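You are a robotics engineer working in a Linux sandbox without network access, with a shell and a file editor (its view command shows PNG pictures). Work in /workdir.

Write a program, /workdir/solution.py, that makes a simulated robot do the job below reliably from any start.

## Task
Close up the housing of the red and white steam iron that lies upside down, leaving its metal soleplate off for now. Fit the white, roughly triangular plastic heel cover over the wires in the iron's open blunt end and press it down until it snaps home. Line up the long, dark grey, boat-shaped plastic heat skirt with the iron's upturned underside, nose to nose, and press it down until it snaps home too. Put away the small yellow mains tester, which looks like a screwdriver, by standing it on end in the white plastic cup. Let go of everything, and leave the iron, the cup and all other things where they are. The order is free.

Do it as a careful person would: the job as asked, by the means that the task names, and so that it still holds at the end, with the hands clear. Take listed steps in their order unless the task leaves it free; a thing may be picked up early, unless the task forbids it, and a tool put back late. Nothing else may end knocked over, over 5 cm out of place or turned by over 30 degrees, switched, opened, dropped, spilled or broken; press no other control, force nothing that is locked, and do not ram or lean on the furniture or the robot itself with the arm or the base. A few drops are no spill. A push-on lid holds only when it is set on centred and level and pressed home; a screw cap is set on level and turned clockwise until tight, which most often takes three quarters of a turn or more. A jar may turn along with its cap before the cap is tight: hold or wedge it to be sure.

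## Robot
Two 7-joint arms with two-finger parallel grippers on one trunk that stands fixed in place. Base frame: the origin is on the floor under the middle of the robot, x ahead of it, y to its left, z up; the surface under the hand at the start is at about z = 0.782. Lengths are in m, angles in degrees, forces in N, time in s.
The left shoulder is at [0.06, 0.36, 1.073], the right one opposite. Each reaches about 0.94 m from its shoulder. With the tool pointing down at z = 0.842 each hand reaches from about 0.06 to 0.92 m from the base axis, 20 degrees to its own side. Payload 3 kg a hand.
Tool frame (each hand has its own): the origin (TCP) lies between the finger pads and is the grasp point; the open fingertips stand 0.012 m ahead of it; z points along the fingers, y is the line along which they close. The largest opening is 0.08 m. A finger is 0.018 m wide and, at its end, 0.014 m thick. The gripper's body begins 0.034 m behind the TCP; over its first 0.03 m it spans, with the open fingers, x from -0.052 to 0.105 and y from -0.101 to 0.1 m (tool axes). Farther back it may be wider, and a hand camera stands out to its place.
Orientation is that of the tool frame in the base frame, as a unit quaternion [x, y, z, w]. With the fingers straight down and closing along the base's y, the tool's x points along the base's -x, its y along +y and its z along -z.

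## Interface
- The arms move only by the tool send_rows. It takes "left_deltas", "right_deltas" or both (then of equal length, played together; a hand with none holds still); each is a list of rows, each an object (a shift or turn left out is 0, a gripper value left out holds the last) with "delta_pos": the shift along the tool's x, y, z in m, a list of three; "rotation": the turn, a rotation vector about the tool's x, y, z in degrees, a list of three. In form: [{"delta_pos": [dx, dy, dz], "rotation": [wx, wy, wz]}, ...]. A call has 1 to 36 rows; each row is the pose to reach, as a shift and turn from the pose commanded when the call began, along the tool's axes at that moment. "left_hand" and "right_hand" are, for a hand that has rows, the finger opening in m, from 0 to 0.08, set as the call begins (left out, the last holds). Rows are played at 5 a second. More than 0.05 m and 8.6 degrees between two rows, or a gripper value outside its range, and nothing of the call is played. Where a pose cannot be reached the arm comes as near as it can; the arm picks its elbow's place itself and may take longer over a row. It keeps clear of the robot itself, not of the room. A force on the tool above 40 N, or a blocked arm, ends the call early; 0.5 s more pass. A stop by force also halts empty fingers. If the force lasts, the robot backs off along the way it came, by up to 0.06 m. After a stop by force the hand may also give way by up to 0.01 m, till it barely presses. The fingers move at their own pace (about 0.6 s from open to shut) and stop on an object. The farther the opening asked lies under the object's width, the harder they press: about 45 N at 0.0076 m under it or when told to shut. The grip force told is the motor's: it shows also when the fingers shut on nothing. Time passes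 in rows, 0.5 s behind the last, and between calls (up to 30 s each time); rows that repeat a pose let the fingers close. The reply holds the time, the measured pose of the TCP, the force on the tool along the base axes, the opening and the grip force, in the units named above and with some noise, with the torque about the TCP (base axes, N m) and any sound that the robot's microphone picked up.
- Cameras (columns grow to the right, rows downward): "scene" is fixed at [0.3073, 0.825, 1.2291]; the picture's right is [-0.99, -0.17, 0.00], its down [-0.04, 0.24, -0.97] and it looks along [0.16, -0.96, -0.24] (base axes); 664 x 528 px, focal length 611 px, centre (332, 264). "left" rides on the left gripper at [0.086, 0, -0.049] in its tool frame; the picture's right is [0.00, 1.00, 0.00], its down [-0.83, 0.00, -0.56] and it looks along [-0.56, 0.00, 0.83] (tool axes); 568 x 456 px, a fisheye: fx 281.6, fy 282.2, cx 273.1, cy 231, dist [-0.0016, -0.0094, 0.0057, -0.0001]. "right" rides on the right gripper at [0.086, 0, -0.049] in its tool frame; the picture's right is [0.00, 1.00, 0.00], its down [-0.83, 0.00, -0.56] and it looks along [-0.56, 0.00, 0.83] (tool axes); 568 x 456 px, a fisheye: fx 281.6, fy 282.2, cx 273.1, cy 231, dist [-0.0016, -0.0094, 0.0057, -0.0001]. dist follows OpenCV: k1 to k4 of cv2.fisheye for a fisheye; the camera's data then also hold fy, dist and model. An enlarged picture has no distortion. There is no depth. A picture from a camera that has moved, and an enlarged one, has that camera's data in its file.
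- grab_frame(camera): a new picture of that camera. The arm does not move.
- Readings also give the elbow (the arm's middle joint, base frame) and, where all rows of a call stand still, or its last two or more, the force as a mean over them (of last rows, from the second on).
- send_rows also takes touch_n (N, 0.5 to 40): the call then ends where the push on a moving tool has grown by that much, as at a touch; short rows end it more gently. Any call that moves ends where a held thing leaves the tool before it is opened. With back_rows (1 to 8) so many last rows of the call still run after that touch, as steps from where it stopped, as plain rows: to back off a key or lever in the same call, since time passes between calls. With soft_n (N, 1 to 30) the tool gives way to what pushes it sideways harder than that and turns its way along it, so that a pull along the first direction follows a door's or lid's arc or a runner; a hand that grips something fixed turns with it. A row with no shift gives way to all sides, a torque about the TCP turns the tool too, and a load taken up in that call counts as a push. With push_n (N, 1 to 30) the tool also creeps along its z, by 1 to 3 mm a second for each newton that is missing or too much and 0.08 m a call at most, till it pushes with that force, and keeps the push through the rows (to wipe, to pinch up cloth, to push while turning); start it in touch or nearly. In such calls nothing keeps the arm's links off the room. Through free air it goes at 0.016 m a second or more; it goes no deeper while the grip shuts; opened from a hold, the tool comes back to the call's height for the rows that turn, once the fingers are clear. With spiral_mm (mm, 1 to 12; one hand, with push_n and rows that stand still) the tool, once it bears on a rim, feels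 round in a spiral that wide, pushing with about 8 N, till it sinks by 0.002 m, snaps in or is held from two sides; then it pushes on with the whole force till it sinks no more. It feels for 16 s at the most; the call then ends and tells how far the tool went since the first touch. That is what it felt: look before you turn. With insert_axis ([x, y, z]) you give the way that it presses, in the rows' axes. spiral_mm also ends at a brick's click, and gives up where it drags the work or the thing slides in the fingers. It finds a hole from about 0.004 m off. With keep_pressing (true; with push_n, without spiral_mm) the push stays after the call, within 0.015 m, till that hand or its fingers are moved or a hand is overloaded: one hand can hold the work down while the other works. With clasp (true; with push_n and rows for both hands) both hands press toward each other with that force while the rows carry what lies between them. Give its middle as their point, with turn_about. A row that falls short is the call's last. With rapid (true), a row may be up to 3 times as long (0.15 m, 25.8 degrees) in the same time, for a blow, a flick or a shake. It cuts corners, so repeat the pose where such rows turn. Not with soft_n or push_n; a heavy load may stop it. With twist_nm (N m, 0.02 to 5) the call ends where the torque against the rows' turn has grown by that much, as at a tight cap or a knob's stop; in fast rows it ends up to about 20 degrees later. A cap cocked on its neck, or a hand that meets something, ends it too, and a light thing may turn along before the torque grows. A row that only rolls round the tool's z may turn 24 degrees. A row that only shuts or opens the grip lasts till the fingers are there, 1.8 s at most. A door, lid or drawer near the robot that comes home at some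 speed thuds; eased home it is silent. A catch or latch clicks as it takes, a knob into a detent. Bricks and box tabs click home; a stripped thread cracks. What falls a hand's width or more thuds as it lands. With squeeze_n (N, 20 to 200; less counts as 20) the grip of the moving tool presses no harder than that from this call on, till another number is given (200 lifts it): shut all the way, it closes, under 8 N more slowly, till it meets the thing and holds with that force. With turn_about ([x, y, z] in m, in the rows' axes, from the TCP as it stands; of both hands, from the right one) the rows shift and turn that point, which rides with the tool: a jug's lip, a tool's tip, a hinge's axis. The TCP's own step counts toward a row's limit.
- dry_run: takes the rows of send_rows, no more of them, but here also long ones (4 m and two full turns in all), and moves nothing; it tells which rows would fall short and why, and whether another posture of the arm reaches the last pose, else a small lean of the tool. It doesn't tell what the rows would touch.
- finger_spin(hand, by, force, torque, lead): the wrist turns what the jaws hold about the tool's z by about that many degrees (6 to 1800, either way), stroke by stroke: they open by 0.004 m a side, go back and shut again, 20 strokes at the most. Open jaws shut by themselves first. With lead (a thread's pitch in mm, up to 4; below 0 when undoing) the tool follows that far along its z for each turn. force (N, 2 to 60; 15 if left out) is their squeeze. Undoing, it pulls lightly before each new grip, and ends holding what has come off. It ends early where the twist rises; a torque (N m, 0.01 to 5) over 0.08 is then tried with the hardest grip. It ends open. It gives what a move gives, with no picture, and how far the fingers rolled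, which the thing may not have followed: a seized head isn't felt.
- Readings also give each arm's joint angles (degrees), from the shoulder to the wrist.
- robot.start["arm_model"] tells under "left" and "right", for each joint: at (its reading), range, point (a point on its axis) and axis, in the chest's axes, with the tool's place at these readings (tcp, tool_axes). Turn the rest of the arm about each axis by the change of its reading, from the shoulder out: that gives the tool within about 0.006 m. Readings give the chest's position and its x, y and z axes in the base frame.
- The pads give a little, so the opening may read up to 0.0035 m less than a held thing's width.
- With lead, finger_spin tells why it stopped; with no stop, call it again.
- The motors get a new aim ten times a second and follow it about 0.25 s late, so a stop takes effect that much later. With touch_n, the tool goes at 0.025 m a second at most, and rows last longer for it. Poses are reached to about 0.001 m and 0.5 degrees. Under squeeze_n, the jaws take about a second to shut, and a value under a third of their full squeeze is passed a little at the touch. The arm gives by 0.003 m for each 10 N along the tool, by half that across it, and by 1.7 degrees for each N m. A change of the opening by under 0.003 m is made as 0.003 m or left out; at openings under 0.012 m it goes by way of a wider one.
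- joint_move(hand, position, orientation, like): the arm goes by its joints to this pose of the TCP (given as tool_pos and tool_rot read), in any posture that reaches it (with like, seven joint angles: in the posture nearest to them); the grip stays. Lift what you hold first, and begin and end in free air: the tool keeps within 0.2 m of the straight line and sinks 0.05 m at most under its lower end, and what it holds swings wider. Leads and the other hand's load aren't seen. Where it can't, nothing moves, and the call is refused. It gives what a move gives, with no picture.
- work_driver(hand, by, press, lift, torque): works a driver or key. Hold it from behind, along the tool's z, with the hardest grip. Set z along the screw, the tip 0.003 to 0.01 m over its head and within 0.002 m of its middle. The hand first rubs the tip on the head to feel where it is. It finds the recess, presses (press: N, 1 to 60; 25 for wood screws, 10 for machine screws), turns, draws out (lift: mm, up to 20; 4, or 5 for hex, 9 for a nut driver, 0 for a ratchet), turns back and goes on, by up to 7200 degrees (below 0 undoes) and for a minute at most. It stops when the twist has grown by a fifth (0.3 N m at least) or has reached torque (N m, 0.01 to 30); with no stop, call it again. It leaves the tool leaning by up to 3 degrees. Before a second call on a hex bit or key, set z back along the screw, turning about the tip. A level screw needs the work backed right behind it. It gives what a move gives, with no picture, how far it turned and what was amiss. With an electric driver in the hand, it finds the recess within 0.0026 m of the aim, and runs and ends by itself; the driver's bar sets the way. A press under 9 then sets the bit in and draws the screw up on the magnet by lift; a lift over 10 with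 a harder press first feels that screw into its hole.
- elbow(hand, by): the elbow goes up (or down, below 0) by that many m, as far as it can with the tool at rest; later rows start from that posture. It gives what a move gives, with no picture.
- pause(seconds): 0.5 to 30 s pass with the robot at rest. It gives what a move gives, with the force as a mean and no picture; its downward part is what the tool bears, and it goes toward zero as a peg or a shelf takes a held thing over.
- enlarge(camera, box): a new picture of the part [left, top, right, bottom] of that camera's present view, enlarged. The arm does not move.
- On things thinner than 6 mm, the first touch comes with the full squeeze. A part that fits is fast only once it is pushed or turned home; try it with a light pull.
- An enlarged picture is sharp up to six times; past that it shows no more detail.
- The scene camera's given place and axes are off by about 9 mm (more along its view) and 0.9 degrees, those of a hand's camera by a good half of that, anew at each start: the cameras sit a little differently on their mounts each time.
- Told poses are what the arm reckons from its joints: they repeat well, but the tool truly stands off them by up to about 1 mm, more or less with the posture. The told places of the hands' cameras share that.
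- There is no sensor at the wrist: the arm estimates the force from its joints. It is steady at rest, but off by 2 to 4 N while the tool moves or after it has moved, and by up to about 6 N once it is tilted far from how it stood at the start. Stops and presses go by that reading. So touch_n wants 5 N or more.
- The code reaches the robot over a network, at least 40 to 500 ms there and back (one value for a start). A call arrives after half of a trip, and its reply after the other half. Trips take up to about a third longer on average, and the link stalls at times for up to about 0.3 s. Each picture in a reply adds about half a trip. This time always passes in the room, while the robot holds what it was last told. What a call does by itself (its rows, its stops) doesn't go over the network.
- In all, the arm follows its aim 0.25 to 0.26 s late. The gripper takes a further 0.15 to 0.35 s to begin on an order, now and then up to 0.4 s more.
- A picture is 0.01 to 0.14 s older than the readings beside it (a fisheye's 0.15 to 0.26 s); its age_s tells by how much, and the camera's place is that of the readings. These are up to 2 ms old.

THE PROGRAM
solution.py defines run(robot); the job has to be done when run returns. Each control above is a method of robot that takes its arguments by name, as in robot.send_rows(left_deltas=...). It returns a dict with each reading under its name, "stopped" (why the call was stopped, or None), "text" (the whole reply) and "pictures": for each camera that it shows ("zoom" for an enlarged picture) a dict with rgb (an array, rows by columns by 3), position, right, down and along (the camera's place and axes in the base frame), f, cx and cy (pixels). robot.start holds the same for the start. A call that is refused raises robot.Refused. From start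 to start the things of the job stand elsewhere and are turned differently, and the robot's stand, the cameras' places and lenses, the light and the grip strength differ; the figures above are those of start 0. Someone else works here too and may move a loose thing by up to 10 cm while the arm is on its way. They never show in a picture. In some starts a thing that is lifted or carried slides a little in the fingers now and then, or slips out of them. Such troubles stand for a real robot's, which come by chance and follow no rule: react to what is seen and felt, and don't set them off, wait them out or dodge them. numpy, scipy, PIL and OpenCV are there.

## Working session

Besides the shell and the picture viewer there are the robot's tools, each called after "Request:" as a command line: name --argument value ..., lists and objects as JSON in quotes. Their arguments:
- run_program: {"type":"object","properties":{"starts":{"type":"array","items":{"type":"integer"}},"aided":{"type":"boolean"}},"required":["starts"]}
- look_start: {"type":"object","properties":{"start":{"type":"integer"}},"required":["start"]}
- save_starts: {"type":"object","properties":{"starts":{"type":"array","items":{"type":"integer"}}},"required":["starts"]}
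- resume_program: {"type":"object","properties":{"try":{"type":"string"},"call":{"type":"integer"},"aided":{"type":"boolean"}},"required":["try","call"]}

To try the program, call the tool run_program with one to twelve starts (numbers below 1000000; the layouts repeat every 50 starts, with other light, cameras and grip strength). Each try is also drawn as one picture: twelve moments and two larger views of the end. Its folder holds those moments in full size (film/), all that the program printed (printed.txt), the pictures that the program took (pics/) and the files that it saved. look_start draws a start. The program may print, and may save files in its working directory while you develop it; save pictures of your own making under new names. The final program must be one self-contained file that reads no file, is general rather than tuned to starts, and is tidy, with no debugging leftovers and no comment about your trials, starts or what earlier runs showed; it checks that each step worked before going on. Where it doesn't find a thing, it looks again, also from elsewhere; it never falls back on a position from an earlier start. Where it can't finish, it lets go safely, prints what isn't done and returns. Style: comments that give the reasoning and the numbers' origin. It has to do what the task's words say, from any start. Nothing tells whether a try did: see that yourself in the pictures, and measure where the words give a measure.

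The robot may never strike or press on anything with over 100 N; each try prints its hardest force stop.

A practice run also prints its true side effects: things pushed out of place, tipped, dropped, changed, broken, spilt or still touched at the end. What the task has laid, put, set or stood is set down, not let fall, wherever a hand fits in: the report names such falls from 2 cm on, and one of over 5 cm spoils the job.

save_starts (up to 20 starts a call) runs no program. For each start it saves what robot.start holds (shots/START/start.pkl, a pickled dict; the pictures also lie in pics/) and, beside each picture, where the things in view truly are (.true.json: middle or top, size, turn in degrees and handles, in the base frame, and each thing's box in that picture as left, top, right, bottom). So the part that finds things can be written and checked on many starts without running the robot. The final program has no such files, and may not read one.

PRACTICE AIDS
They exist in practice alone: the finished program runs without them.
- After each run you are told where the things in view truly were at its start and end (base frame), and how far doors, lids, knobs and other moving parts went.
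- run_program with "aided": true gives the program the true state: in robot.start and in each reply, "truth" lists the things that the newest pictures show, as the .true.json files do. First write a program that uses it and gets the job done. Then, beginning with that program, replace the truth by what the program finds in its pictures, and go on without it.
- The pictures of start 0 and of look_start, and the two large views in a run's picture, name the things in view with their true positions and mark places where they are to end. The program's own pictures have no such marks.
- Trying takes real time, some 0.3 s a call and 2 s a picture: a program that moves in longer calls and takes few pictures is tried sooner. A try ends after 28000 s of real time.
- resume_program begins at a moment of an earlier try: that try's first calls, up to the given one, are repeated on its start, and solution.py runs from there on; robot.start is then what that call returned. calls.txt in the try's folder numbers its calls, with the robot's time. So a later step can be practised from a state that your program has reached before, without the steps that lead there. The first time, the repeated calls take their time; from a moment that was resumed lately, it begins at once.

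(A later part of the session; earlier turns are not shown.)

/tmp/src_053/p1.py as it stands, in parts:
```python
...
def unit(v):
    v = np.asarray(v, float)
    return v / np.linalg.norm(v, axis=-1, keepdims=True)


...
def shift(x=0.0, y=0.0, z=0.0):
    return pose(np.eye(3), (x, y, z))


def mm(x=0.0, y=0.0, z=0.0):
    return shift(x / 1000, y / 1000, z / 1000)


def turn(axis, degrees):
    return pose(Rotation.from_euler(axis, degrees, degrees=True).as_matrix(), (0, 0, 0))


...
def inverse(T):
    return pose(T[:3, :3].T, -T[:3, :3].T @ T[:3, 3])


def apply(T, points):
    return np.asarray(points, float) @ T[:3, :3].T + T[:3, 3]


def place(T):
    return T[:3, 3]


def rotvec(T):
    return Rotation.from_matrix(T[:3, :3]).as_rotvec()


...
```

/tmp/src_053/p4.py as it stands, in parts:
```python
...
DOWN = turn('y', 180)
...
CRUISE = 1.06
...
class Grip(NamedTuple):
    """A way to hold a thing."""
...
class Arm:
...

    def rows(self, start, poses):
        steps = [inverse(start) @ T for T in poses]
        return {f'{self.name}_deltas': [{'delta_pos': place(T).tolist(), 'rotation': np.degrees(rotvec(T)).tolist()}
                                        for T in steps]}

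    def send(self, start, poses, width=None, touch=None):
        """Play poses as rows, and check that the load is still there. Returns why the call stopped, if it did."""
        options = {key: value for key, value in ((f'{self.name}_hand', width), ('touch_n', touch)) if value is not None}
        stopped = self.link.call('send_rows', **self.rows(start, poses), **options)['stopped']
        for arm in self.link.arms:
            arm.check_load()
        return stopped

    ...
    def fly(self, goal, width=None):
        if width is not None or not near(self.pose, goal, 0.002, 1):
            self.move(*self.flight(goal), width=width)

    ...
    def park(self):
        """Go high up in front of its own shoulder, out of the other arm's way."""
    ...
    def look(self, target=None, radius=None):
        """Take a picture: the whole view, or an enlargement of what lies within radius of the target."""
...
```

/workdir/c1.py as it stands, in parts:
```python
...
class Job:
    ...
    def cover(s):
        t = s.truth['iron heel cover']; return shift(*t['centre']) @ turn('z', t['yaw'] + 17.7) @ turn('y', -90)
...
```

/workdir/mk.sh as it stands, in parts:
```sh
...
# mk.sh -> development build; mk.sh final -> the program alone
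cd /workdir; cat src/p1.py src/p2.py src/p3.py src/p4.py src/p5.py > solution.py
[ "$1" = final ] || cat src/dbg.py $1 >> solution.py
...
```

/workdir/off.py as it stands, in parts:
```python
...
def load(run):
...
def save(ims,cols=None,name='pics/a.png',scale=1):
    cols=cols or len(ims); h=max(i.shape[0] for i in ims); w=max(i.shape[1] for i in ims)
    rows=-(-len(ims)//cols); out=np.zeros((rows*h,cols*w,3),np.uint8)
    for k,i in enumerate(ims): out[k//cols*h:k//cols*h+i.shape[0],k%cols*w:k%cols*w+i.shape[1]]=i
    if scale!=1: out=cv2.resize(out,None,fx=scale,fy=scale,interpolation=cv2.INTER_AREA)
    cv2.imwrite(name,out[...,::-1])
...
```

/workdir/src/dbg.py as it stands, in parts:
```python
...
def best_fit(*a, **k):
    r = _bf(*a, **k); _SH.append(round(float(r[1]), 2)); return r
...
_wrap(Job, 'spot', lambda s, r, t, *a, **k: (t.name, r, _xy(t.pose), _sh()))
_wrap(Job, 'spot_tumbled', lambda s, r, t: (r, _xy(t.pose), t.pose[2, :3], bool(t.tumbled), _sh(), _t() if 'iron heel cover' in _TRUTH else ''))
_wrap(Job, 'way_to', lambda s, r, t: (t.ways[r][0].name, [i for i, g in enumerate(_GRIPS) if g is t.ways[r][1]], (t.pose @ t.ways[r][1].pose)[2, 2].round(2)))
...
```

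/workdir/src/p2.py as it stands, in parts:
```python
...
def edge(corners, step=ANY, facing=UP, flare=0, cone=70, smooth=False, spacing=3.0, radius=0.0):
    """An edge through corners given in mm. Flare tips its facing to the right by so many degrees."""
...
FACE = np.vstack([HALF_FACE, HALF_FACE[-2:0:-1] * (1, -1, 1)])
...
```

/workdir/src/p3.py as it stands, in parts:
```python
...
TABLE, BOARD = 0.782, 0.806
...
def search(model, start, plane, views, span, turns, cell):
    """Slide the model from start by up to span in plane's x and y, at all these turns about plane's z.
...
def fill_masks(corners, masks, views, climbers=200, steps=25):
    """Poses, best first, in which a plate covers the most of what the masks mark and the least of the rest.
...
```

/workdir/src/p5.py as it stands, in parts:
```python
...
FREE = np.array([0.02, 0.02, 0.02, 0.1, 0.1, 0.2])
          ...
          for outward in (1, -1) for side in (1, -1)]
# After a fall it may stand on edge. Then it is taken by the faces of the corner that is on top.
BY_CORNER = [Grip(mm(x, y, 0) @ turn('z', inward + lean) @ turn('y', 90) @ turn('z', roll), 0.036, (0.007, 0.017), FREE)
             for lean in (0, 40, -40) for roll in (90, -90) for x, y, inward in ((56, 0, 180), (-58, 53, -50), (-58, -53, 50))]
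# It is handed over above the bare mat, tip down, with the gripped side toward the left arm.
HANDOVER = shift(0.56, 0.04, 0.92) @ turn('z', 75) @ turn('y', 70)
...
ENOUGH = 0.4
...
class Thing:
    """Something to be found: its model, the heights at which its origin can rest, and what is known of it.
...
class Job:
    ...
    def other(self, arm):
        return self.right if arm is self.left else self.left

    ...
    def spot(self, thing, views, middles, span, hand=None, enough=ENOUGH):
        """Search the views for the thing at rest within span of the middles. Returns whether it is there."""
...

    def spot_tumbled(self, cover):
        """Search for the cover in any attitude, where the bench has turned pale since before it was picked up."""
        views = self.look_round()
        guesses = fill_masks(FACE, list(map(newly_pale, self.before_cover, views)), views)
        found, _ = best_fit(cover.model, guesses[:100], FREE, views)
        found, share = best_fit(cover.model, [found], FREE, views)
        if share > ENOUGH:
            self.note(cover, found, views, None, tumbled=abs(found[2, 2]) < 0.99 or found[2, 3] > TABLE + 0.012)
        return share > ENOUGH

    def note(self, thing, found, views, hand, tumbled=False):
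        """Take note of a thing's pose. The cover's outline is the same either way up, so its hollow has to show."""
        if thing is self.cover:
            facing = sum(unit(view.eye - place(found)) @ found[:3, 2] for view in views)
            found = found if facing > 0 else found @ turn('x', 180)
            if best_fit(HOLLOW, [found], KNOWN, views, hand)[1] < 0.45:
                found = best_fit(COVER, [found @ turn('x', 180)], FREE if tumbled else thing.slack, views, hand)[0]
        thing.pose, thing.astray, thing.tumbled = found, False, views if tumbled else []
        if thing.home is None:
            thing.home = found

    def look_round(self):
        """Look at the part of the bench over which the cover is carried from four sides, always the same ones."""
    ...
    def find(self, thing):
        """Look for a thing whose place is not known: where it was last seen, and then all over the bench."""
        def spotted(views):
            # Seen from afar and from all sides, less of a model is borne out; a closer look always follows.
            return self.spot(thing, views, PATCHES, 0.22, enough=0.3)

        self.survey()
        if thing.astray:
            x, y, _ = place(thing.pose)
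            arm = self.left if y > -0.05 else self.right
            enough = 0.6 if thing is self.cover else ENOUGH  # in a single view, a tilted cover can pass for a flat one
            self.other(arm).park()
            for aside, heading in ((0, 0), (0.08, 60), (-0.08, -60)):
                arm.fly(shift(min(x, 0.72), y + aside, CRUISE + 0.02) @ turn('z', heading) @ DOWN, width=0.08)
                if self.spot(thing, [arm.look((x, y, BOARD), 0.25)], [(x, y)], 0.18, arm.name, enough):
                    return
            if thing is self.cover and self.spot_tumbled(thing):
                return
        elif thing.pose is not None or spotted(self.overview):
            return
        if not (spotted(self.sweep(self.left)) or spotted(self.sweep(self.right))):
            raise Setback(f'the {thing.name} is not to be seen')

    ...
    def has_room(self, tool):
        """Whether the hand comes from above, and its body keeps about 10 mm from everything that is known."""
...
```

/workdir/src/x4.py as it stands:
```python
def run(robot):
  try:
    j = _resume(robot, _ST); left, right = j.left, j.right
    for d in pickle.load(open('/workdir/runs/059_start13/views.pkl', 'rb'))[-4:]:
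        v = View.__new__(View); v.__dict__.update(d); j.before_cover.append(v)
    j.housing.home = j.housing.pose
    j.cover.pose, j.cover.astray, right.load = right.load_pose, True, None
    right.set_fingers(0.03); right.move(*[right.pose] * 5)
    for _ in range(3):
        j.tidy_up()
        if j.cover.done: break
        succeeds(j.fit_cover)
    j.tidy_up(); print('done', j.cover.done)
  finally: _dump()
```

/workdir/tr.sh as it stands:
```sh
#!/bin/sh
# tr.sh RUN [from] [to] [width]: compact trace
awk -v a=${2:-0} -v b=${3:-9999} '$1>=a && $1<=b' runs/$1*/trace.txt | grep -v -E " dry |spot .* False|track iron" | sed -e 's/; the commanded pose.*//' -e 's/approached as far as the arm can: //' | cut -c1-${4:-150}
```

```bash
cd /workdir && ls runs | tail -8 && cat runs/069*/trace.txt | cut -c1-330 | head -40
```

```text
062_start13
063_start13
064_start13
065_start13
066_start13
067_start13
068_start13
069_start13
 10 288.2 spot heel cover False [ 834.9 -196.6  877.2  170.    -0. ] [0.37]
 12 292.0 spot heel cover False [ 834.9 -196.6  877.2  170.    -0. ] [0.36]
 14 297.2 spot heel cover False [ 834.9 -196.6  877.2  170.    -0. ] [0.44]
 22 314.1 spot_tumbled True [ 833.2 -196.2  869.   -47.2   -0. ] [-1.   -0.01 -0.  ] True [0.65, 0.64, 0.0, 0.63] ([0.833, -0.196, 0.87], 66.0, 0, [0.807, 0.933])
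 23 314.1 dry right hand would fall short: row 24, 25, 26, 27, 28, 29, 30 (row 24: joint 7 at its end (1 is at the shoulder); short by 0.003 m and 103.0 degrees; another posture of the arm reaches the last pose)
 25 324.2 dry left hand would fall short: row 7, 8, 9, 10 (row 7: the arm is stretched; short by 0.013 m and 1.0 degrees; no clear posture reaches the last pose from here)
 27 325.7 dry left hand would fall short: row 16, 17, 18, 19, 20 (row 16: the arm is stretched; short by 0.03 m and 6.0 degrees; no clear posture reaches the last pose from here)
 28 325.7 dry left hand would fall short: row 6, 7, 8, 9, 10, 11 (row 6: the arm is stretched; short by 0.035 m and 2.0 degrees; no clear posture reaches the last pose from here)
 29 325.7 dry left hand would fall short: row 11, 12, 13, 14, 15, 16, 17, 18, 19, 20 (row 11: the arm is stretched; short by 0.008 m and 2.0 degrees; no clear posture reaches the last pose from here)
 30 325.7 way_to right [34] -0.98
 35 337.4 touch stopped in row 17 (right hand) [0.7857, -0.1729, 0.9311] [-0.2, 0.8, 1.2] 18
 35 337.4 SETBACK something is in the way at the heel cover
 39 346.4 spot heel cover False [ 833.1 -196.4  869.1  -92.2   -0. ] [0.64, 0.4]
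 41 350.2 spot heel cover False [ 833.1 -196.4  869.1  -92.2   -0. ] [0.35]
 43 355.4 spot heel cover False [ 833.1 -196.4  869.1  -92.2   -0. ] [0.43]
 51 372.2 spot_tumbled True [ 834.3 -195.9  868.9  -55.7   -0. ] [-1. -0. -0.] True [0.64, 0.64, 0.06, 0.62] ([0.835, -0.196, 0.87], 66.0, 0, [0.807, 0.933])
 52 372.2 dry right hand would fall short: row 24, 25, 26, 27, 28, 29, 30 (row 24: joint 7 at its end (1 is at the shoulder); short by 0.003 m and 103.0 degrees; another posture of the arm reaches the last pose)
 54 382.1 dry left hand would fall short: row 7, 8, 9, 10 (row 7: the arm is stretched; short by 0.018 m and 1.0 degrees; no clear posture reaches the last pose from here)
 55 382.1 dry left hand would fall short: row 16, 17, 18, 19, 20 (row 16: the arm is stretched; short by 0.033 m and 7.0 degrees; no clear posture reaches the last pose from here)
 56 382.1 dry left hand would fall short: row 6, 7, 8, 9, 10, 11 (row 6: the arm is stretched; short by 0.035 m and 2.0 degrees; no clear posture reaches the last pose from here)
 57 382.1 dry left hand would fall short: row 11, 12, 13, 14, 15, 16, 17, 18, 19, 20 (row 11: the arm is stretched; short by 0.009 m and 2.0 degrees; no clear posture reaches the last pose from here)
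 58 382.1 way_to right [37] -0.98
 63 393.9 touch stopped in row 17 (right hand) [0.7861, -0.1742, 0.9309] [-0.2, 1.3, 2.1] 18
 63 393.9 SETBACK something is in the way at the heel cover
 68 404.6 spot heel cover False [ 834.6 -195.7  868.9   31.3    0. ] [0.66, 0.39]
 70 408.4 spot heel cover False [ 834.6 -195.7  868.9   31.3    0. ] [0.35]
 72 413.6 spot heel cover False [ 834.6 -195.7  868.9   31.3    0. ] [0.44]
 80 430.4 spot_tumbled True [ 834.  -196.9  873.    41.5    0. ] [-1.   -0.01  0.02] True [0.56, 0.55, 0.0, 0.53] ([0.835, -0.196, 0.87], 66.0, 0, [0.807, 0.933])
 81 430.4 dry right hand would fall short: row 24, 25, 26, 27, 28, 29, 30 (row 24: joint 7 at its end (1 is at the shoulder); short by 0.003 m and 103.0 degrees; another posture of the arm reaches the last pose)
 83 440.3 dry left hand would fall short: row 7, 8, 9, 10 (row 7: the arm is stretched; short by 0.018 m and 1.0 degrees; no clear posture reaches the last pose from here)
 84 440.3 dry left hand would fall short: row 17, 18, 19, 20, 21 (row 17: the arm is stretched; short by 0.037 m and 8.0 degrees; no clear posture reaches the last pose from here)
 85 440.3 dry left hand would fall short: row 6, 7, 8, 9, 10, 11 (row 6: the arm is stretched; short by 0.036 m and 2.0 degrees; no clear posture reaches the last pose from here)
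 86 440.3 dry left hand would fall short: row 11, 12, 13, 14, 15, 16, 17, 18, 19, 20 (row 11: the arm is stretched; short by 0.01 m and 2.0 degrees; no clear posture reaches the last pose from here)
 87 440.3 dry right hand would fall short: row 10, 11, 12, 13, 14 (row 10: the arm is stretched; short by 0.02 m and 4.0 degrees; no clear posture reaches the last pose from here)
 88 440.3 dry right hand would fall short: row 11, 12, 13, 14, 15 (row 11: the arm is stretched; short by 0.026 m and 6.0 degrees; no clear posture reaches the last pose from here)
 89 440.3 dry left hand would fall short: row 5, 6, 7, 8, 9, 10, 11 (row 5: the arm is stretched; short by 0.041 m and 4.0 degrees; no clear posture reaches the last pose from here)
 90 440.3 dry left hand would fall short: row 10, 11, 12, 13, 14, 15, 16, 17, 18, 19, 20, 21 (row 10: the arm is stretched; short by 0.041 m and 8.0 degrees; no clear posture reaches the last pose from here)
 91 440.3 dry right hand would fall short: row 9, 10, 11, 12, 13, 14, 15, 16 (row 9: the arm is stretched; short by 0.027 m and 7.0 degrees; no clear posture reaches the last pose from here)
 92 440.3 dry right hand would fall short: row 9, 10, 11, 12, 13, 14, 15, 16 (row 9: the arm is stretched; short by 0.027 m and 7.0 degrees; no clear posture reaches the last pose from here)
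 93 440.3 way_to right [34] -0.98
```

```bash
cd /workdir && ./tr.sh 067 | head -20; ./tr.sh 068 | head -30; cat of2.py | head -60
```

```text
 22 309.3 spot_tumbled True [ 798.5 -193.6  861.   -38.8   -0.3] [-0.55 -0.78 -0.29] True [0.65, 0.65, 0.01, 0.65] ([0.799, -0.193, 0.86], 63.0, 56, [
 22 309.3 SETBACK no hand can get at the heel cover
 37 348.1 spot_tumbled True [ 798.3 -193.7  861.2  -38.8   -0.3] [-0.55 -0.78 -0.29] True [0.65, 0.65, 0.01, 0.65] ([0.799, -0.193, 0.86], 63.0, 56, [
 37 348.1 SETBACK no hand can get at the heel cover
 52 387.5 spot_tumbled True [ 798.5 -193.6  861.   -38.9   -0.3] [-0.55 -0.78 -0.3 ] True [0.64, 0.64, 0.01, 0.63] ([0.799, -0.193, 0.86], 63.0, 56, [
 52 387.5 SETBACK no hand can get at the heel cover
 10 286.0 spot heel cover True [ 928.8 -270.5  789.8  176.5   -1. ] [0.64, 0.23, 0.63]
 10 286.0 SETBACK no hand can get at the heel cover
 17 302.0 spot heel cover True [ 922.3 -255.8  789.   178.3   -1. ] [0.64, 0.19, 0.64]
 17 302.0 SETBACK no hand can get at the heel cover
 22 314.2 spot heel cover True [ 921.6 -261.7  789.5  178.8   -1. ] [0.63, 0.16, 0.65]
 22 314.2 SETBACK no hand can get at the heel cover
for _f in ('p1','p2','p3'): exec(open('src/%s.py'%_f).read())
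import os,glob,time,pickle
_s=open('off.py').read().split('\n',2)[2]
_s=_s.replace("c,r,s=calibrate(S,matches(S))","c,r=calibrate(S)").replace("np.median(abs(r)).round(3),len(r)","r")
exec(_s[:_s.index('def draw')]); exec(_s[_s.index('def err'):])
def draw(v,model,T,gain=1.3,size=500,crop=True):
    h=probe(v,placed(T,model),0.0007); im=np.clip(255*(v.rgb/255.)**(1/gain),0,255).astype(np.uint8)
    if h is None: return cv2.resize(im,(size,size))
    uv=v.project(h[0]); lo=np.maximum(uv.min(0)-25,0).astype(int); hi=np.minimum(uv.max(0)+25,im.shape[1::-1]).astype(int)
    if not crop: lo=np.zeros(2,int); hi=np.array(im.shape[1::-1])
    k=size/max(hi-lo); im=cv2.resize(im[lo[1]:hi[1],lo[0]:hi[0]],None,fx=k,fy=k,interpolation=cv2.INTER_CUBIC)
    ok=h[3]*np.exp(-0.5*(h[2]/h[4])**2)
    for p,o in zip((uv-lo+0.5)*k-0.5,ok): cv2.circle(im,tuple((p*4).round().astype(int).tolist()),5,(0,255,0) if o>0.4 else (255,0,255),-1,cv2.LINE_AA,2)
    return im
RESTING = np.array([0.02, 0.02, 0.001, 0.002, 0.002, 0.2])
def views(run):
    out=[]
    for d in pickle.load(open(glob.glob('runs/%s*/views.pkl'%run)[0],'rb')):
        v=View.__new__(View); v.__dict__.update(d); out.append(v)
    return out
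```

```bash
cd /workdir && cat > /tmp/t5.py <<'E'
import pickle,glob,sys,numpy as np
for f in ('p1','p2','p3','p4','p5'): exec(open('src/%s.py'%f).read())
np.set_printoptions(suppress=True,precision=3,linewidth=200)
st=pickle.load(open(glob.glob('runs/067*/state.pkl')[0],'rb')); s=st[max(st)]
j=Job.__new__(Job)
for n,d in s['things'].items():
    t=Thing(n,None,None); t.__dict__.update(d); setattr(j,n,t)
C=j.cover.pose; print(C); print(inverse(j.housing.pose)@C)
for x,y,inward in ((56,0,180),(60,0,180),(-58,53,-50),(-58,-53,50),(-59,57,-50),(-59,-57,50)):
  print('corner',x,y,apply(inverse(j.housing.pose)@C,(x/1000,y/1000,0))*1000)
  for lean in (0,40,-40):
    for roll in (90,-90):
      r=[]
      for tip in (0,12,-12,20,-20):
        T=C@mm(x,y,0)@turn('z',inward+lean)@turn('y',90)@turn('z',roll)@turn('x',tip)
        r.append((int(j.has_room(T)),round(T[2,2],2)))
      if any(a for a,b in r): print('  ',lean,roll,r)
E
python /tmp/t5.py
```

```text
[[ 0.649 -0.623  0.436  0.798]
 [-0.525  0.048  0.85  -0.194]
 [-0.55  -0.781 -0.296  0.861]
 [ 0.     0.     0.     1.   ]]
[[-0.205 -0.21   0.956 -0.158]
 [-0.808  0.588 -0.044  0.035]
 [-0.553 -0.781 -0.29  -0.007]
 [ 0.     0.     0.     1.   ]]
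corner 56 0 [-169.782  -10.464  -38.177]
corner 60 0 [-170.604  -13.694  -40.389]
corner -58 53 [-157.479  112.766  -16.54 ]
corner -58 -53 [-135.242   50.419   66.251]
   0 90 [(0, np.float64(-0.95)), (0, np.float64(-0.87)), (1, np.float64(-0.99)), (0, np.float64(-0.79)), (1, np.float64(-1.0))]
   0 -90 [(0, np.float64(-0.95)), (1, np.float64(-0.99)), (0, np.float64(-0.87)), (1, np.float64(-1.0)), (0, np.float64(-0.79))]
   -40 90 [(0, np.float64(-0.68)), (0, np.float64(-0.6)), (1, np.float64(-0.72)), (0, np.float64(-0.54)), (1, np.float64(-0.74))]
   -40 -90 [(0, np.float64(-0.68)), (1, np.float64(-0.72)), (0, np.float64(-0.6)), (1, np.float64(-0.74)), (0, np.float64(-0.54))]
corner -59 57 [-158.113  115.926  -19.111]
corner -59 -57 [-134.197   48.874   69.928]
   0 90 [(0, np.float64(-0.95)), (0, np.float64(-0.87)), (1, np.float64(-0.99)), (0, np.float64(-0.79)), (1, np.float64(-1.0))]
   0 -90 [(0, np.float64(-0.95)), (1, np.float64(-0.99)), (0, np.float64(-0.87)), (1, np.float64(-1.0)), (0, np.float64(-0.79))]
   40 90 [(0, np.float64(-0.78)), (0, np.float64(-0.7)), (0, np.float64(-0.83)), (0, np.float64(-0.63)), (1, np.float64(-0.83))]
   -40 90 [(0, np.float64(-0.68)), (0, np.float64(-0.6)), (1, np.float64(-0.72)), (0, np.float64(-0.54)), (1, np.float64(-0.74))]
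   -40 -90 [(0, np.float64(-0.68)), (1, np.float64(-0.72)), (0, np.float64(-0.6)), (1, np.float64(-0.74)), (0, np.float64(-0.54))]
```

```bash
cd /workdir && python - <<'E'
import re
p=open('src/p5.py').read()
old=p[p.index("# After a fall it may stand on edge."):p.index("# It is handed over above the bare mat")]
new='''# After a fall it may lean on something. Then it is taken by the faces of the corner that is on top.
BY_CORNER = [Grip(mm(x, y, 0) @ turn('z', inward + lean) @ turn('y', 90) @ turn('z', roll) @ turn('x', askew), 0.036,
                  (0.007, 0.017), FREE)
             for askew, lean, roll in itertools.product((0, 12, -12), (0, 40, -40), (90, -90))
             for x, y, inward in ((57, 0, 180), (-58, 55, -50), (-58, -55, 50))]
'''
p=p.replace(old,new)
old=p[p.index("    def spot_tumbled(self, cover):"):p.index("    def note(self")]
new='''    def spot_fallen(self, cover):
        """Search for the cover from four sides, since in a single view a tilted one can pass for a flat one.

        It may lie flat near where it last was, or in any attitude where the bench has turned pale since it was taken.
        """
        views, start = self.look_round(), shift(*place(cover.pose)[:2], cover.heights[0])
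        guesses = search(cover.model, start, start, views, 0.2, cover.turns, 0.004)
        guesses += fill_masks(FACE, list(map(newly_pale, self.before_cover, views)), views)[:100]
        found, _ = best_fit(cover.model, guesses, FREE, views)
        found, share = best_fit(cover.model, [found], FREE, views)
        if share > ENOUGH:
            self.note(cover, found, views, None, tumbled=abs(found[2, 2]) < 0.99 or found[2, 3] > TABLE + 0.012)
        return share > ENOUGH

    def spot_strayed(self, thing):
        """Search for a thing near where it was last, in one view after the other."""
        x, y, _ = place(thing.pose)
        arm = self.left if y > -0.05 else self.right
        self.other(arm).park()
        for aside, heading in ((0, 0), (0.08, 60), (-0.08, -60)):
            arm.fly(shift(min(x, 0.72), y + aside, CRUISE + 0.02) @ turn('z', heading) @ DOWN, width=0.08)
            if self.spot(thing, [arm.look((x, y, BOARD), 0.25)], [(x, y)], 0.18, arm.name):
                return True
        return False

'''
p=p.replace(old,new)
old=p[p.index("        if thing.astray:\n            x, y, _ = place(thing.pose)"):p.index("        elif thing.pose is not None or spotted")]
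new='''        if thing.astray:
            if (thing is self.cover and self.spot_fallen(thing)) or self.spot_strayed(thing):
                return
'''
p=p.replace(old,new)
open('src/p5.py','w').write(p)
p=open('src/p4.py').read()
old=p[p.index("    def rows(self, start, poses):"):p.index("    def send(self")]
new='''    def rows(self, start, poses):
        rows, before = [], np.zeros(3)
        for step in inverse(start) @ np.array(poses):
            turned = np.degrees(rotvec(step))
            if np.linalg.norm(turned - before) > 180:  # go on past a half turn, not round the other way
                turned -= 360 * unit(turned)
            rows.append({'delta_pos': place(step).tolist(), 'rotation': turned.tolist()})
            before = turned
        return {f'{self.name}_deltas': rows}

'''
p=p.replace(old,new)
open('src/p4.py','w').write(p)
p=open('src/dbg.py').read()
p=p.replace("'spot_tumbled'","'spot_fallen'")
open('src/dbg.py','w').write(p)
E
./mk.sh "src/st.py src/x4.py"
```

```text
1457 solution.py
```

Request:
resume_program --try "040_start13" --call 118 --aided true

```text
start 13: the program ran to its end; ended at 341 s after 35 calls; force stops 0; side effects: none; picture: runs/070_start13/film.png
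truly, at the start (base frame, m): steam iron housing middle [0.901, -0.066, 0.867], turned 66.0 degrees; yellow mains tester middle [0.486, -0.13, 0.788], turned -90.0 degrees; plastic cup middle [0.393, -0.035, 0.83], turned 156.0 degrees; iron soleplate middle [0.713, -0.135, 0.815], turned 147.0 degrees; iron heel cover middle [0.541, 0.099, 0.789], turned -56.0 degrees; bit case lid middle [0.779, 0.1, 0.819], turned to -0.0 degrees (shut 0.0, open 165.0); red steam seal middle [0.733, 0.062, 0.809], turned -90.0 degrees; screwdriver bit case middle [0.776, 0.108, 0.81], turned -63.0 degrees; black rag middle [0.676, -0.425, 0.799], its own corners [[0.662, -0.26, 0.785], [0.586, -0.575, 0.785], [0.706, -0.574, 0.785], [0.779, -0.282, 0.809]], 56% lying open; large fibre router front antenna middle [0.814, 0.371, 0.838], turned to 4.4 degrees (shut 4.0, open 95.0); iron heat skirt middle [0.882, -0.034, 0.941], turned 57.0 degrees; large fibre router middle [0.885, 0.296, 0.831], turned -40.0 degrees; long red screwdriver middle [0.783, -0.239, 0.816], turned -87.0 degrees; pliers handle middle [0.822, -0.364, 0.812], turned to 0.0 degrees (shut 0.0, open 32.0); steel spring clip middle [0.793, -0.41, 0.808], turned -148.0 degrees
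truly, at the end (base frame, m): steam iron housing middle [0.9, -0.065, 0.867], turned 66.0 degrees; yellow mains tester middle [0.388, -0.032, 0.843], turned 82.0 degrees; plastic cup middle [0.393, -0.035, 0.83], turned 156.0 degrees; black rag middle [0.676, -0.425, 0.799], its own corners [[0.662, -0.26, 0.785], [0.586, -0.575, 0.785], [0.706, -0.574, 0.785], [0.779, -0.282, 0.809]], 56% lying open; fan motor shaft middle [0.789, -0.644, 0.913], turned to -0.0 degrees (shut 0.0, open 360.0); large fibre router front antenna middle [0.814, 0.371, 0.838], turned to 4.4 degrees (shut 4.0, open 95.0); white fan capacitor middle [0.809, -0.454, 0.818], turned -36.0 degrees; steel spring clip middle [0.793, -0.41, 0.808], turned -148.0 degrees; pliers handle middle [0.822, -0.364, 0.812], turned to 0.0 degrees (shut 0.0, open 32.0); red pliers middle [0.837, -0.376, 0.813], turned 38.0 degrees; iron heel cover middle [0.834, -0.195, 0.869], turned 66.0 degrees
truly, parts that move: bit case lid turns from 0 (shut) to 165 (open) degrees: -0 at the start, -0 to -0 on the way, -0 at the end; large fibre router front antenna turns from 4 (shut) to 95 (open) degrees: 4.4 at the start, 4.4 to 4.4 on the way, 4.4 at the end; pliers handle turns from 0 (shut) to 32 (open) degrees: 0 at the start, 0 to 0 on the way, 0 at the end; skirt's neutral contact slides from 0 (shut) to 2 (open) mm: -0 at the start, -0 to -0 on the way, -0 at the end; skirt's live contact slides from 0 (shut) to 2 (open) mm: -0 at the start, -0 to -0 on the way, -0 at the end; brass terminal screw turns from 0 (shut) to 1080 (open) degrees: 360 at the start, 360 to 360 on the way, 360 at the end; steel terminal screw turns from 0 (shut) to 1080 (open) degrees: 0 at the start, 0 to 0 on the way, 0 at the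 end; fan motor shaft turns from 0 (shut) to 360 (open) degrees: -0 at the start, -0 to -0 on the way, -0 at the end
done True
```

```bash
cd /workdir && ./tr.sh 070 0 999 220; cut -c1-150 runs/070*/joints.txt | tail -14
```

```text
 16 298.6 spot_fallen True [ 833.1 -196.   869.    36.7    0. ] [-1. -0.  0.] True [0.63, 0.63, 0.0, 0.61] ([0.833, -0.196, 0.87], 66.0, 0, [0.807, 0.933])
 17 298.6 way_to right [1] -0.91
 23 322.1 close_on right heel cover 0.0143 [1]
 29 328.9 ! ['heard: snap']
 30 330.2 press_home True [2.0, 0.7, 3.8]
22 right [  -2   45   22   80  -45   44 -115] [ 830.8 -195.4  933. ] [-0.3, 2.2, 2.3] 0.03 ['succeeds', 'fit_cover', 'pick', 'move', 'send']
23 right [  -2   45   22   80  -45   44 -115] [ 830.8 -195.4  933.1] [-0.5, 2.1, 2.7] 0.0143 ['fit_cover', 'pick', 'g', 'close_on', 'set_fingers']
24 right [  -2   45   22   80  -45   44 -115] [ 830.8 -195.3  932.9] [-0.4, 1.8, 5.2] 0.0143 ['succeeds', 'fit_cover', 'g', 'press_home', 'send']
25 right [  -2   45   22   80  -45   44 -115] [ 830.9 -195.1  932.9] [-0.9, 1.6, 8.1] 0.0143 ['succeeds', 'fit_cover', 'g', 'press_home', 'send']
26 right [  -2   46   22   80  -45   44 -115] [ 831.3 -194.9  932.7] [-1.7, 1.1, 11.0] 0.0143 ['succeeds', 'fit_cover', 'g', 'press_home', 'send']
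27 right [  -2   45   22   80  -46   44 -114] [ 831.  -194.8  932.6] [-0.3, 0.1, 13.7] 0.0143 ['succeeds', 'fit_cover', 'g', 'press_home', 'send']
28 right [  -2   46   22   80  -45   44 -114] [ 831.3 -194.7  932.5] [-2.5, -0.3, 16.4] 0.0143 ['succeeds', 'fit_cover', 'g', 'press_home', 'send']
29 right [  -2   46   22   80  -45   44 -115] [ 831.6 -194.8  931.7] [-1.1, -1.0, 16.5] 0.0143 ['succeeds', 'fit_cover', 'g', 'press_home', 'send']
30 right [  -2   46   22   80  -45   44 -114] [ 831.1 -194.6  931.8] [2.0, 0.7, 3.8] 0.0143 ['succeeds', 'fit_cover', 'g', 'press_home', 'send']
31 right [  -2   45   22   80  -45   43 -115] [ 830.3 -195.4  931.4] [-0.3, 0.8, 1.6] 0.0303 ['succeeds', 'fit_cover', 'leave_cover', 'release', 'set_
32 right [  -3   40   23   84  -44   45 -115] [ 814.6 -187.3  967.1] [-0.1, 1.4, 1.1] 0.0303 ['fit_cover', 'leave_cover', 'release', 'nudge', 'send']
33 right [  -4   36   24   86  -42   46 -115] [ 803.3 -183.3  994.5] [-0.1, 1.1, 1.0] 0.0303 ['succeeds', '<lambda>', 'clear', 'nudge', 'send']
34 right [-25 -13  17 120   4  72 -74] [ 549.4 -418.  1150.9] [0.2, 1.4, 1.6] 0.0303 ['clear', 'park', 'fly', 'move', 'send']
35 right [-25 -12  17 120   4  72 -74] [ 549.7 -420.4 1149.9] [-0.4, 2.6, 1.6] 0.0303 ['clear', 'park', 'fly', 'move', 'send']
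```

Request:
resume_program --try "040_start13" --call 115 --aided true

```text
start 13: the program ran to its end; ended at 406 s after 65 calls; force stops 0; side effects: none; picture: runs/071_start13/film.png
truly, at the start (base frame, m): steam iron housing middle [0.901, -0.066, 0.867], turned 66.0 degrees; yellow mains tester middle [0.486, -0.13, 0.788], turned -90.0 degrees; plastic cup middle [0.393, -0.035, 0.83], turned 156.0 degrees; iron soleplate middle [0.713, -0.135, 0.815], turned 147.0 degrees; iron heel cover middle [0.541, 0.099, 0.789], turned -56.0 degrees; bit case lid middle [0.779, 0.1, 0.819], turned to -0.0 degrees (shut 0.0, open 165.0); red steam seal middle [0.733, 0.062, 0.809], turned -90.0 degrees; screwdriver bit case middle [0.776, 0.108, 0.81], turned -63.0 degrees; black rag middle [0.676, -0.425, 0.799], its own corners [[0.662, -0.26, 0.785], [0.586, -0.575, 0.785], [0.706, -0.574, 0.785], [0.779, -0.282, 0.809]], 56% lying open; large fibre router front antenna middle [0.814, 0.371, 0.838], turned to 4.4 degrees (shut 4.0, open 95.0); iron heat skirt middle [0.882, -0.034, 0.941], turned 57.0 degrees; large fibre router middle [0.885, 0.296, 0.831], turned -40.0 degrees; long red screwdriver middle [0.783, -0.239, 0.816], turned -87.0 degrees; pliers handle middle [0.822, -0.364, 0.812], turned to 0.0 degrees (shut 0.0, open 32.0); steel spring clip middle [0.793, -0.41, 0.808], turned -148.0 degrees
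truly, at the end (base frame, m): steam iron housing middle [0.9, -0.067, 0.867], turned 66.0 degrees; yellow mains tester middle [0.388, -0.032, 0.843], turned 82.0 degrees; plastic cup middle [0.393, -0.035, 0.83], turned 156.0 degrees; black rag middle [0.676, -0.425, 0.799], its own corners [[0.662, -0.26, 0.785], [0.586, -0.575, 0.785], [0.706, -0.574, 0.785], [0.779, -0.282, 0.809]], 56% lying open; fan motor shaft middle [0.789, -0.644, 0.913], turned to -0.0 degrees (shut 0.0, open 360.0); large fibre router front antenna middle [0.814, 0.371, 0.838], turned to 4.4 degrees (shut 4.0, open 95.0); white fan capacitor middle [0.809, -0.454, 0.818], turned -36.0 degrees; steel spring clip middle [0.793, -0.41, 0.808], turned -148.0 degrees; small screw middle [0.776, -0.327, 0.809], turned -140.0 degrees; iron heel cover middle [0.8, -0.192, 0.86], turned 67.0 degrees; pliers handle middle [0.822, -0.364, 0.812], turned to 0.0 degrees (shut 0.0, open 32.0); red pliers middle [0.837, -0.376, 0.813], turned 38.0 degrees
truly, parts that move: bit case lid turns from 0 (shut) to 165 (open) degrees: -0 at the start, -0 to -0 on the way, -0 at the end; large fibre router front antenna turns from 4 (shut) to 95 (open) degrees: 4.4 at the start, 4.4 to 4.4 on the way, 4.4 at the end; pliers handle turns from 0 (shut) to 32 (open) degrees: 0 at the start, 0 to 0 on the way, 0 at the end; skirt's neutral contact slides from 0 (shut) to 2 (open) mm: -0 at the start, -0 to -0 on the way, -0 at the end; skirt's live contact slides from 0 (shut) to 2 (open) mm: -0 at the start, -0 to -0 on the way, -0 at the end; steel terminal screw turns from 0 (shut) to 1080 (open) degrees: 0 at the start, 0 to 0 on the way, 0 at the end; brass terminal screw turns from 0 (shut) to 1080 (open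) degrees: 360 at the start, 360 to 360 on the way, 360 at the end; fan motor shaft turns from 0 (shut) to 360 (open) degrees: -0 at the start, -0 to -0 on the way, -0 at the end
Setback: something is in the way at the heel cover.
Setback: something is in the way at the heel cover.
Setback: something is in the way at the heel cover.
done False
```

```bash
cd /workdir && ./tr.sh 071 0 999 220; cut -c1-150 runs/071*/joints.txt | sed -n 8,16p; ls runs/071*/ runs/071*/pics runs/071*/film; grep -n -A3 "^22 \|^21 " runs/071*/calls.txt | cut -c1-300 | head
```

```text
 16 293.2 spot_fallen True [ 798.5 -193.7  861.   -38.8   -0.3] [-0.55 -0.78 -0.3 ] True [0.63, 0.63, 0.01, 0.63] ([0.799, -0.193, 0.86], 63.0, 56, [0.777, 0.944])
 20 304.2 way_to right [50] -0.99
 25 314.9 touch stopped in row 14 (right hand) [0.7944, -0.1651, 0.9458] [-0.4, 0.5, 3.3] 17
 25 314.9 SETBACK something is in the way at the heel cover
 35 334.1 spot_fallen True [ 798.7 -193.3  861.   -37.8   -0.3] [-0.56 -0.78 -0.3 ] True [0.58, 0.65, 0.65, 0.01, 0.64] ([0.799, -0.193, 0.86], 64.0, 56, [0.776, 0.944])
 39 345.3 way_to right [65] -0.99
 44 356.1 touch stopped in row 15 (right hand) [0.7959, -0.1649, 0.9461] [-0.8, 0.4, 3.9] 18
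 44 356.1 SETBACK something is in the way at the heel cover
 54 375.6 spot_fallen True [ 798.7 -193.2  861.5  -37.    -0.3] [-0.56 -0.77 -0.29] True [0.57, 0.65, 0.64, 0.01, 0.64] ([0.799, -0.192, 0.86], 65.0, 56, [0.776, 0.944])
 58 386.7 way_to left [41] -0.69
 63 399.5 touch stopped in row 19 (left hand): [0.7873, -0.1585, 0.9493] [-1.0, -0.6, -1.5] 25
 63 399.5 SETBACK something is in the way at the heel cover
11 right [  4   7   6 103  -1  70 -50] [ 650.  -261.9 1119.2] [0.8, 1.0, 2.4] 0.08 ['spot_fallen', 'look_round', 'fly', 'move', 'send']
13 right [ 13   1  11 110   0  69  23] [ 580.6 -139.6 1119.6] [-1.0, 0.6, 1.7] 0.08 ['spot_fallen', 'look_round', 'fly', 'move', 'send']
15 right [23 24  9 79 -4 77 92] [ 649.5  -18.7 1120.3] [-1.1, 0.3, 1.4] 0.08 ['spot_fallen', 'look_round', 'fly', 'move', 'send']
17 right [  1 -12  -8 120  -1  72 -70] [ 551.8 -420.4 1149.5] [-0.6, 2.5, 2.4] 0.08 ['way_to', 'park', 'fly', 'move', 'send']
21 right [  14   45    6   51  -11   85 -135] [ 794.9 -166.  1075.2] [0.0, 2.2, 0.8] 0.036 ['fit_cover', 'pick', 'approach', 'move', 'send']
23 right [  12   46    6   64  -12   71 -133] [ 795.  -166.   975.8] [0.4, 0.6, 1.5] 0.036 ['fit_cover', 'pick', 'approach', 'move', 'send']
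25 right [  12   46    7   68  -12   66 -133] [ 794.4 -165.1  945.8] [-0.4, 0.5, 3.3] 0.036 ['succeeds', 'fit_cover', 'pick', 'move', 'send']
26 right [  12   45    7   66  -12   70 -132] [ 793.1 -162.1  975.1] [-0.2, 1.2, 2.0] 0.036 ['succeeds', '<lambda>', 'clear', 'nudge', 'send']
27 right [ -1 -12  -5 119  -1  72 -70] [ 551.4 -419.8 1152.5] [-0.3, 1.5, 1.4] 0.036 ['clear', 'park', 'fly', 'move', 'send']
runs/071_start13/:
calls.txt
film
film.png
joints.txt
pics
printed.txt
solution.py
state.pkl
trace.txt
views.pkl

runs/071_start13/film:
00_262s.png
01_279s.png
02_279s.png
03_304s.png
04_320s.png
05_320s.png
06_345s.png
07_345s.png
08_365s.png
09_387s.png
10_387s.png
11_406s.png

runs/071_start13/pics:
146_left.json
146_left.png
147_right.json
147_right.png
156_right.json
156_right.png
158_right.json
158_right.png
160_right.json
160_right.png
162_right.json
162_right.png
169_right.json
169_right.png
171_right.json
171_right.png
177_right.json
177_right.png
179_right.json
179_right.png
181_right.json
181_right.png
183_right.json
183_right.png
190_right.json
190_right.png
192_right.json
192_right.png
198_right.json
198_right.png
200_right.json
200_right.png
202_right.json
202_right.png
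204_right.json
204_right.png
211_left.json
211_left.png
213_left.json
213_left.png
21:21 40.8 s send_rows
22:22 40.9 s grab_frame
23-23 43.7 s send_rows
24-24 43.9 s grab_frame
25-25 45.9 s send_rows
```

```bash
cd /workdir && python - <<'E'
from PIL import Image
import numpy as np
a=[Image.open('runs/071_start13/pics/%s.png'%n).convert('RGB') for n in ('169_right','171_right','213_left','162_right')]
W=Image.new('RGB',(568*2,456*2))
for i,im in enumerate(a): W.paste(Image.fromarray((255*(np.array(im)/255.)**0.75).astype('uint8')),((i%2)*568,(i//2)*456))
W.save('/tmp/m.png')
E
```

```text
(no output)
```

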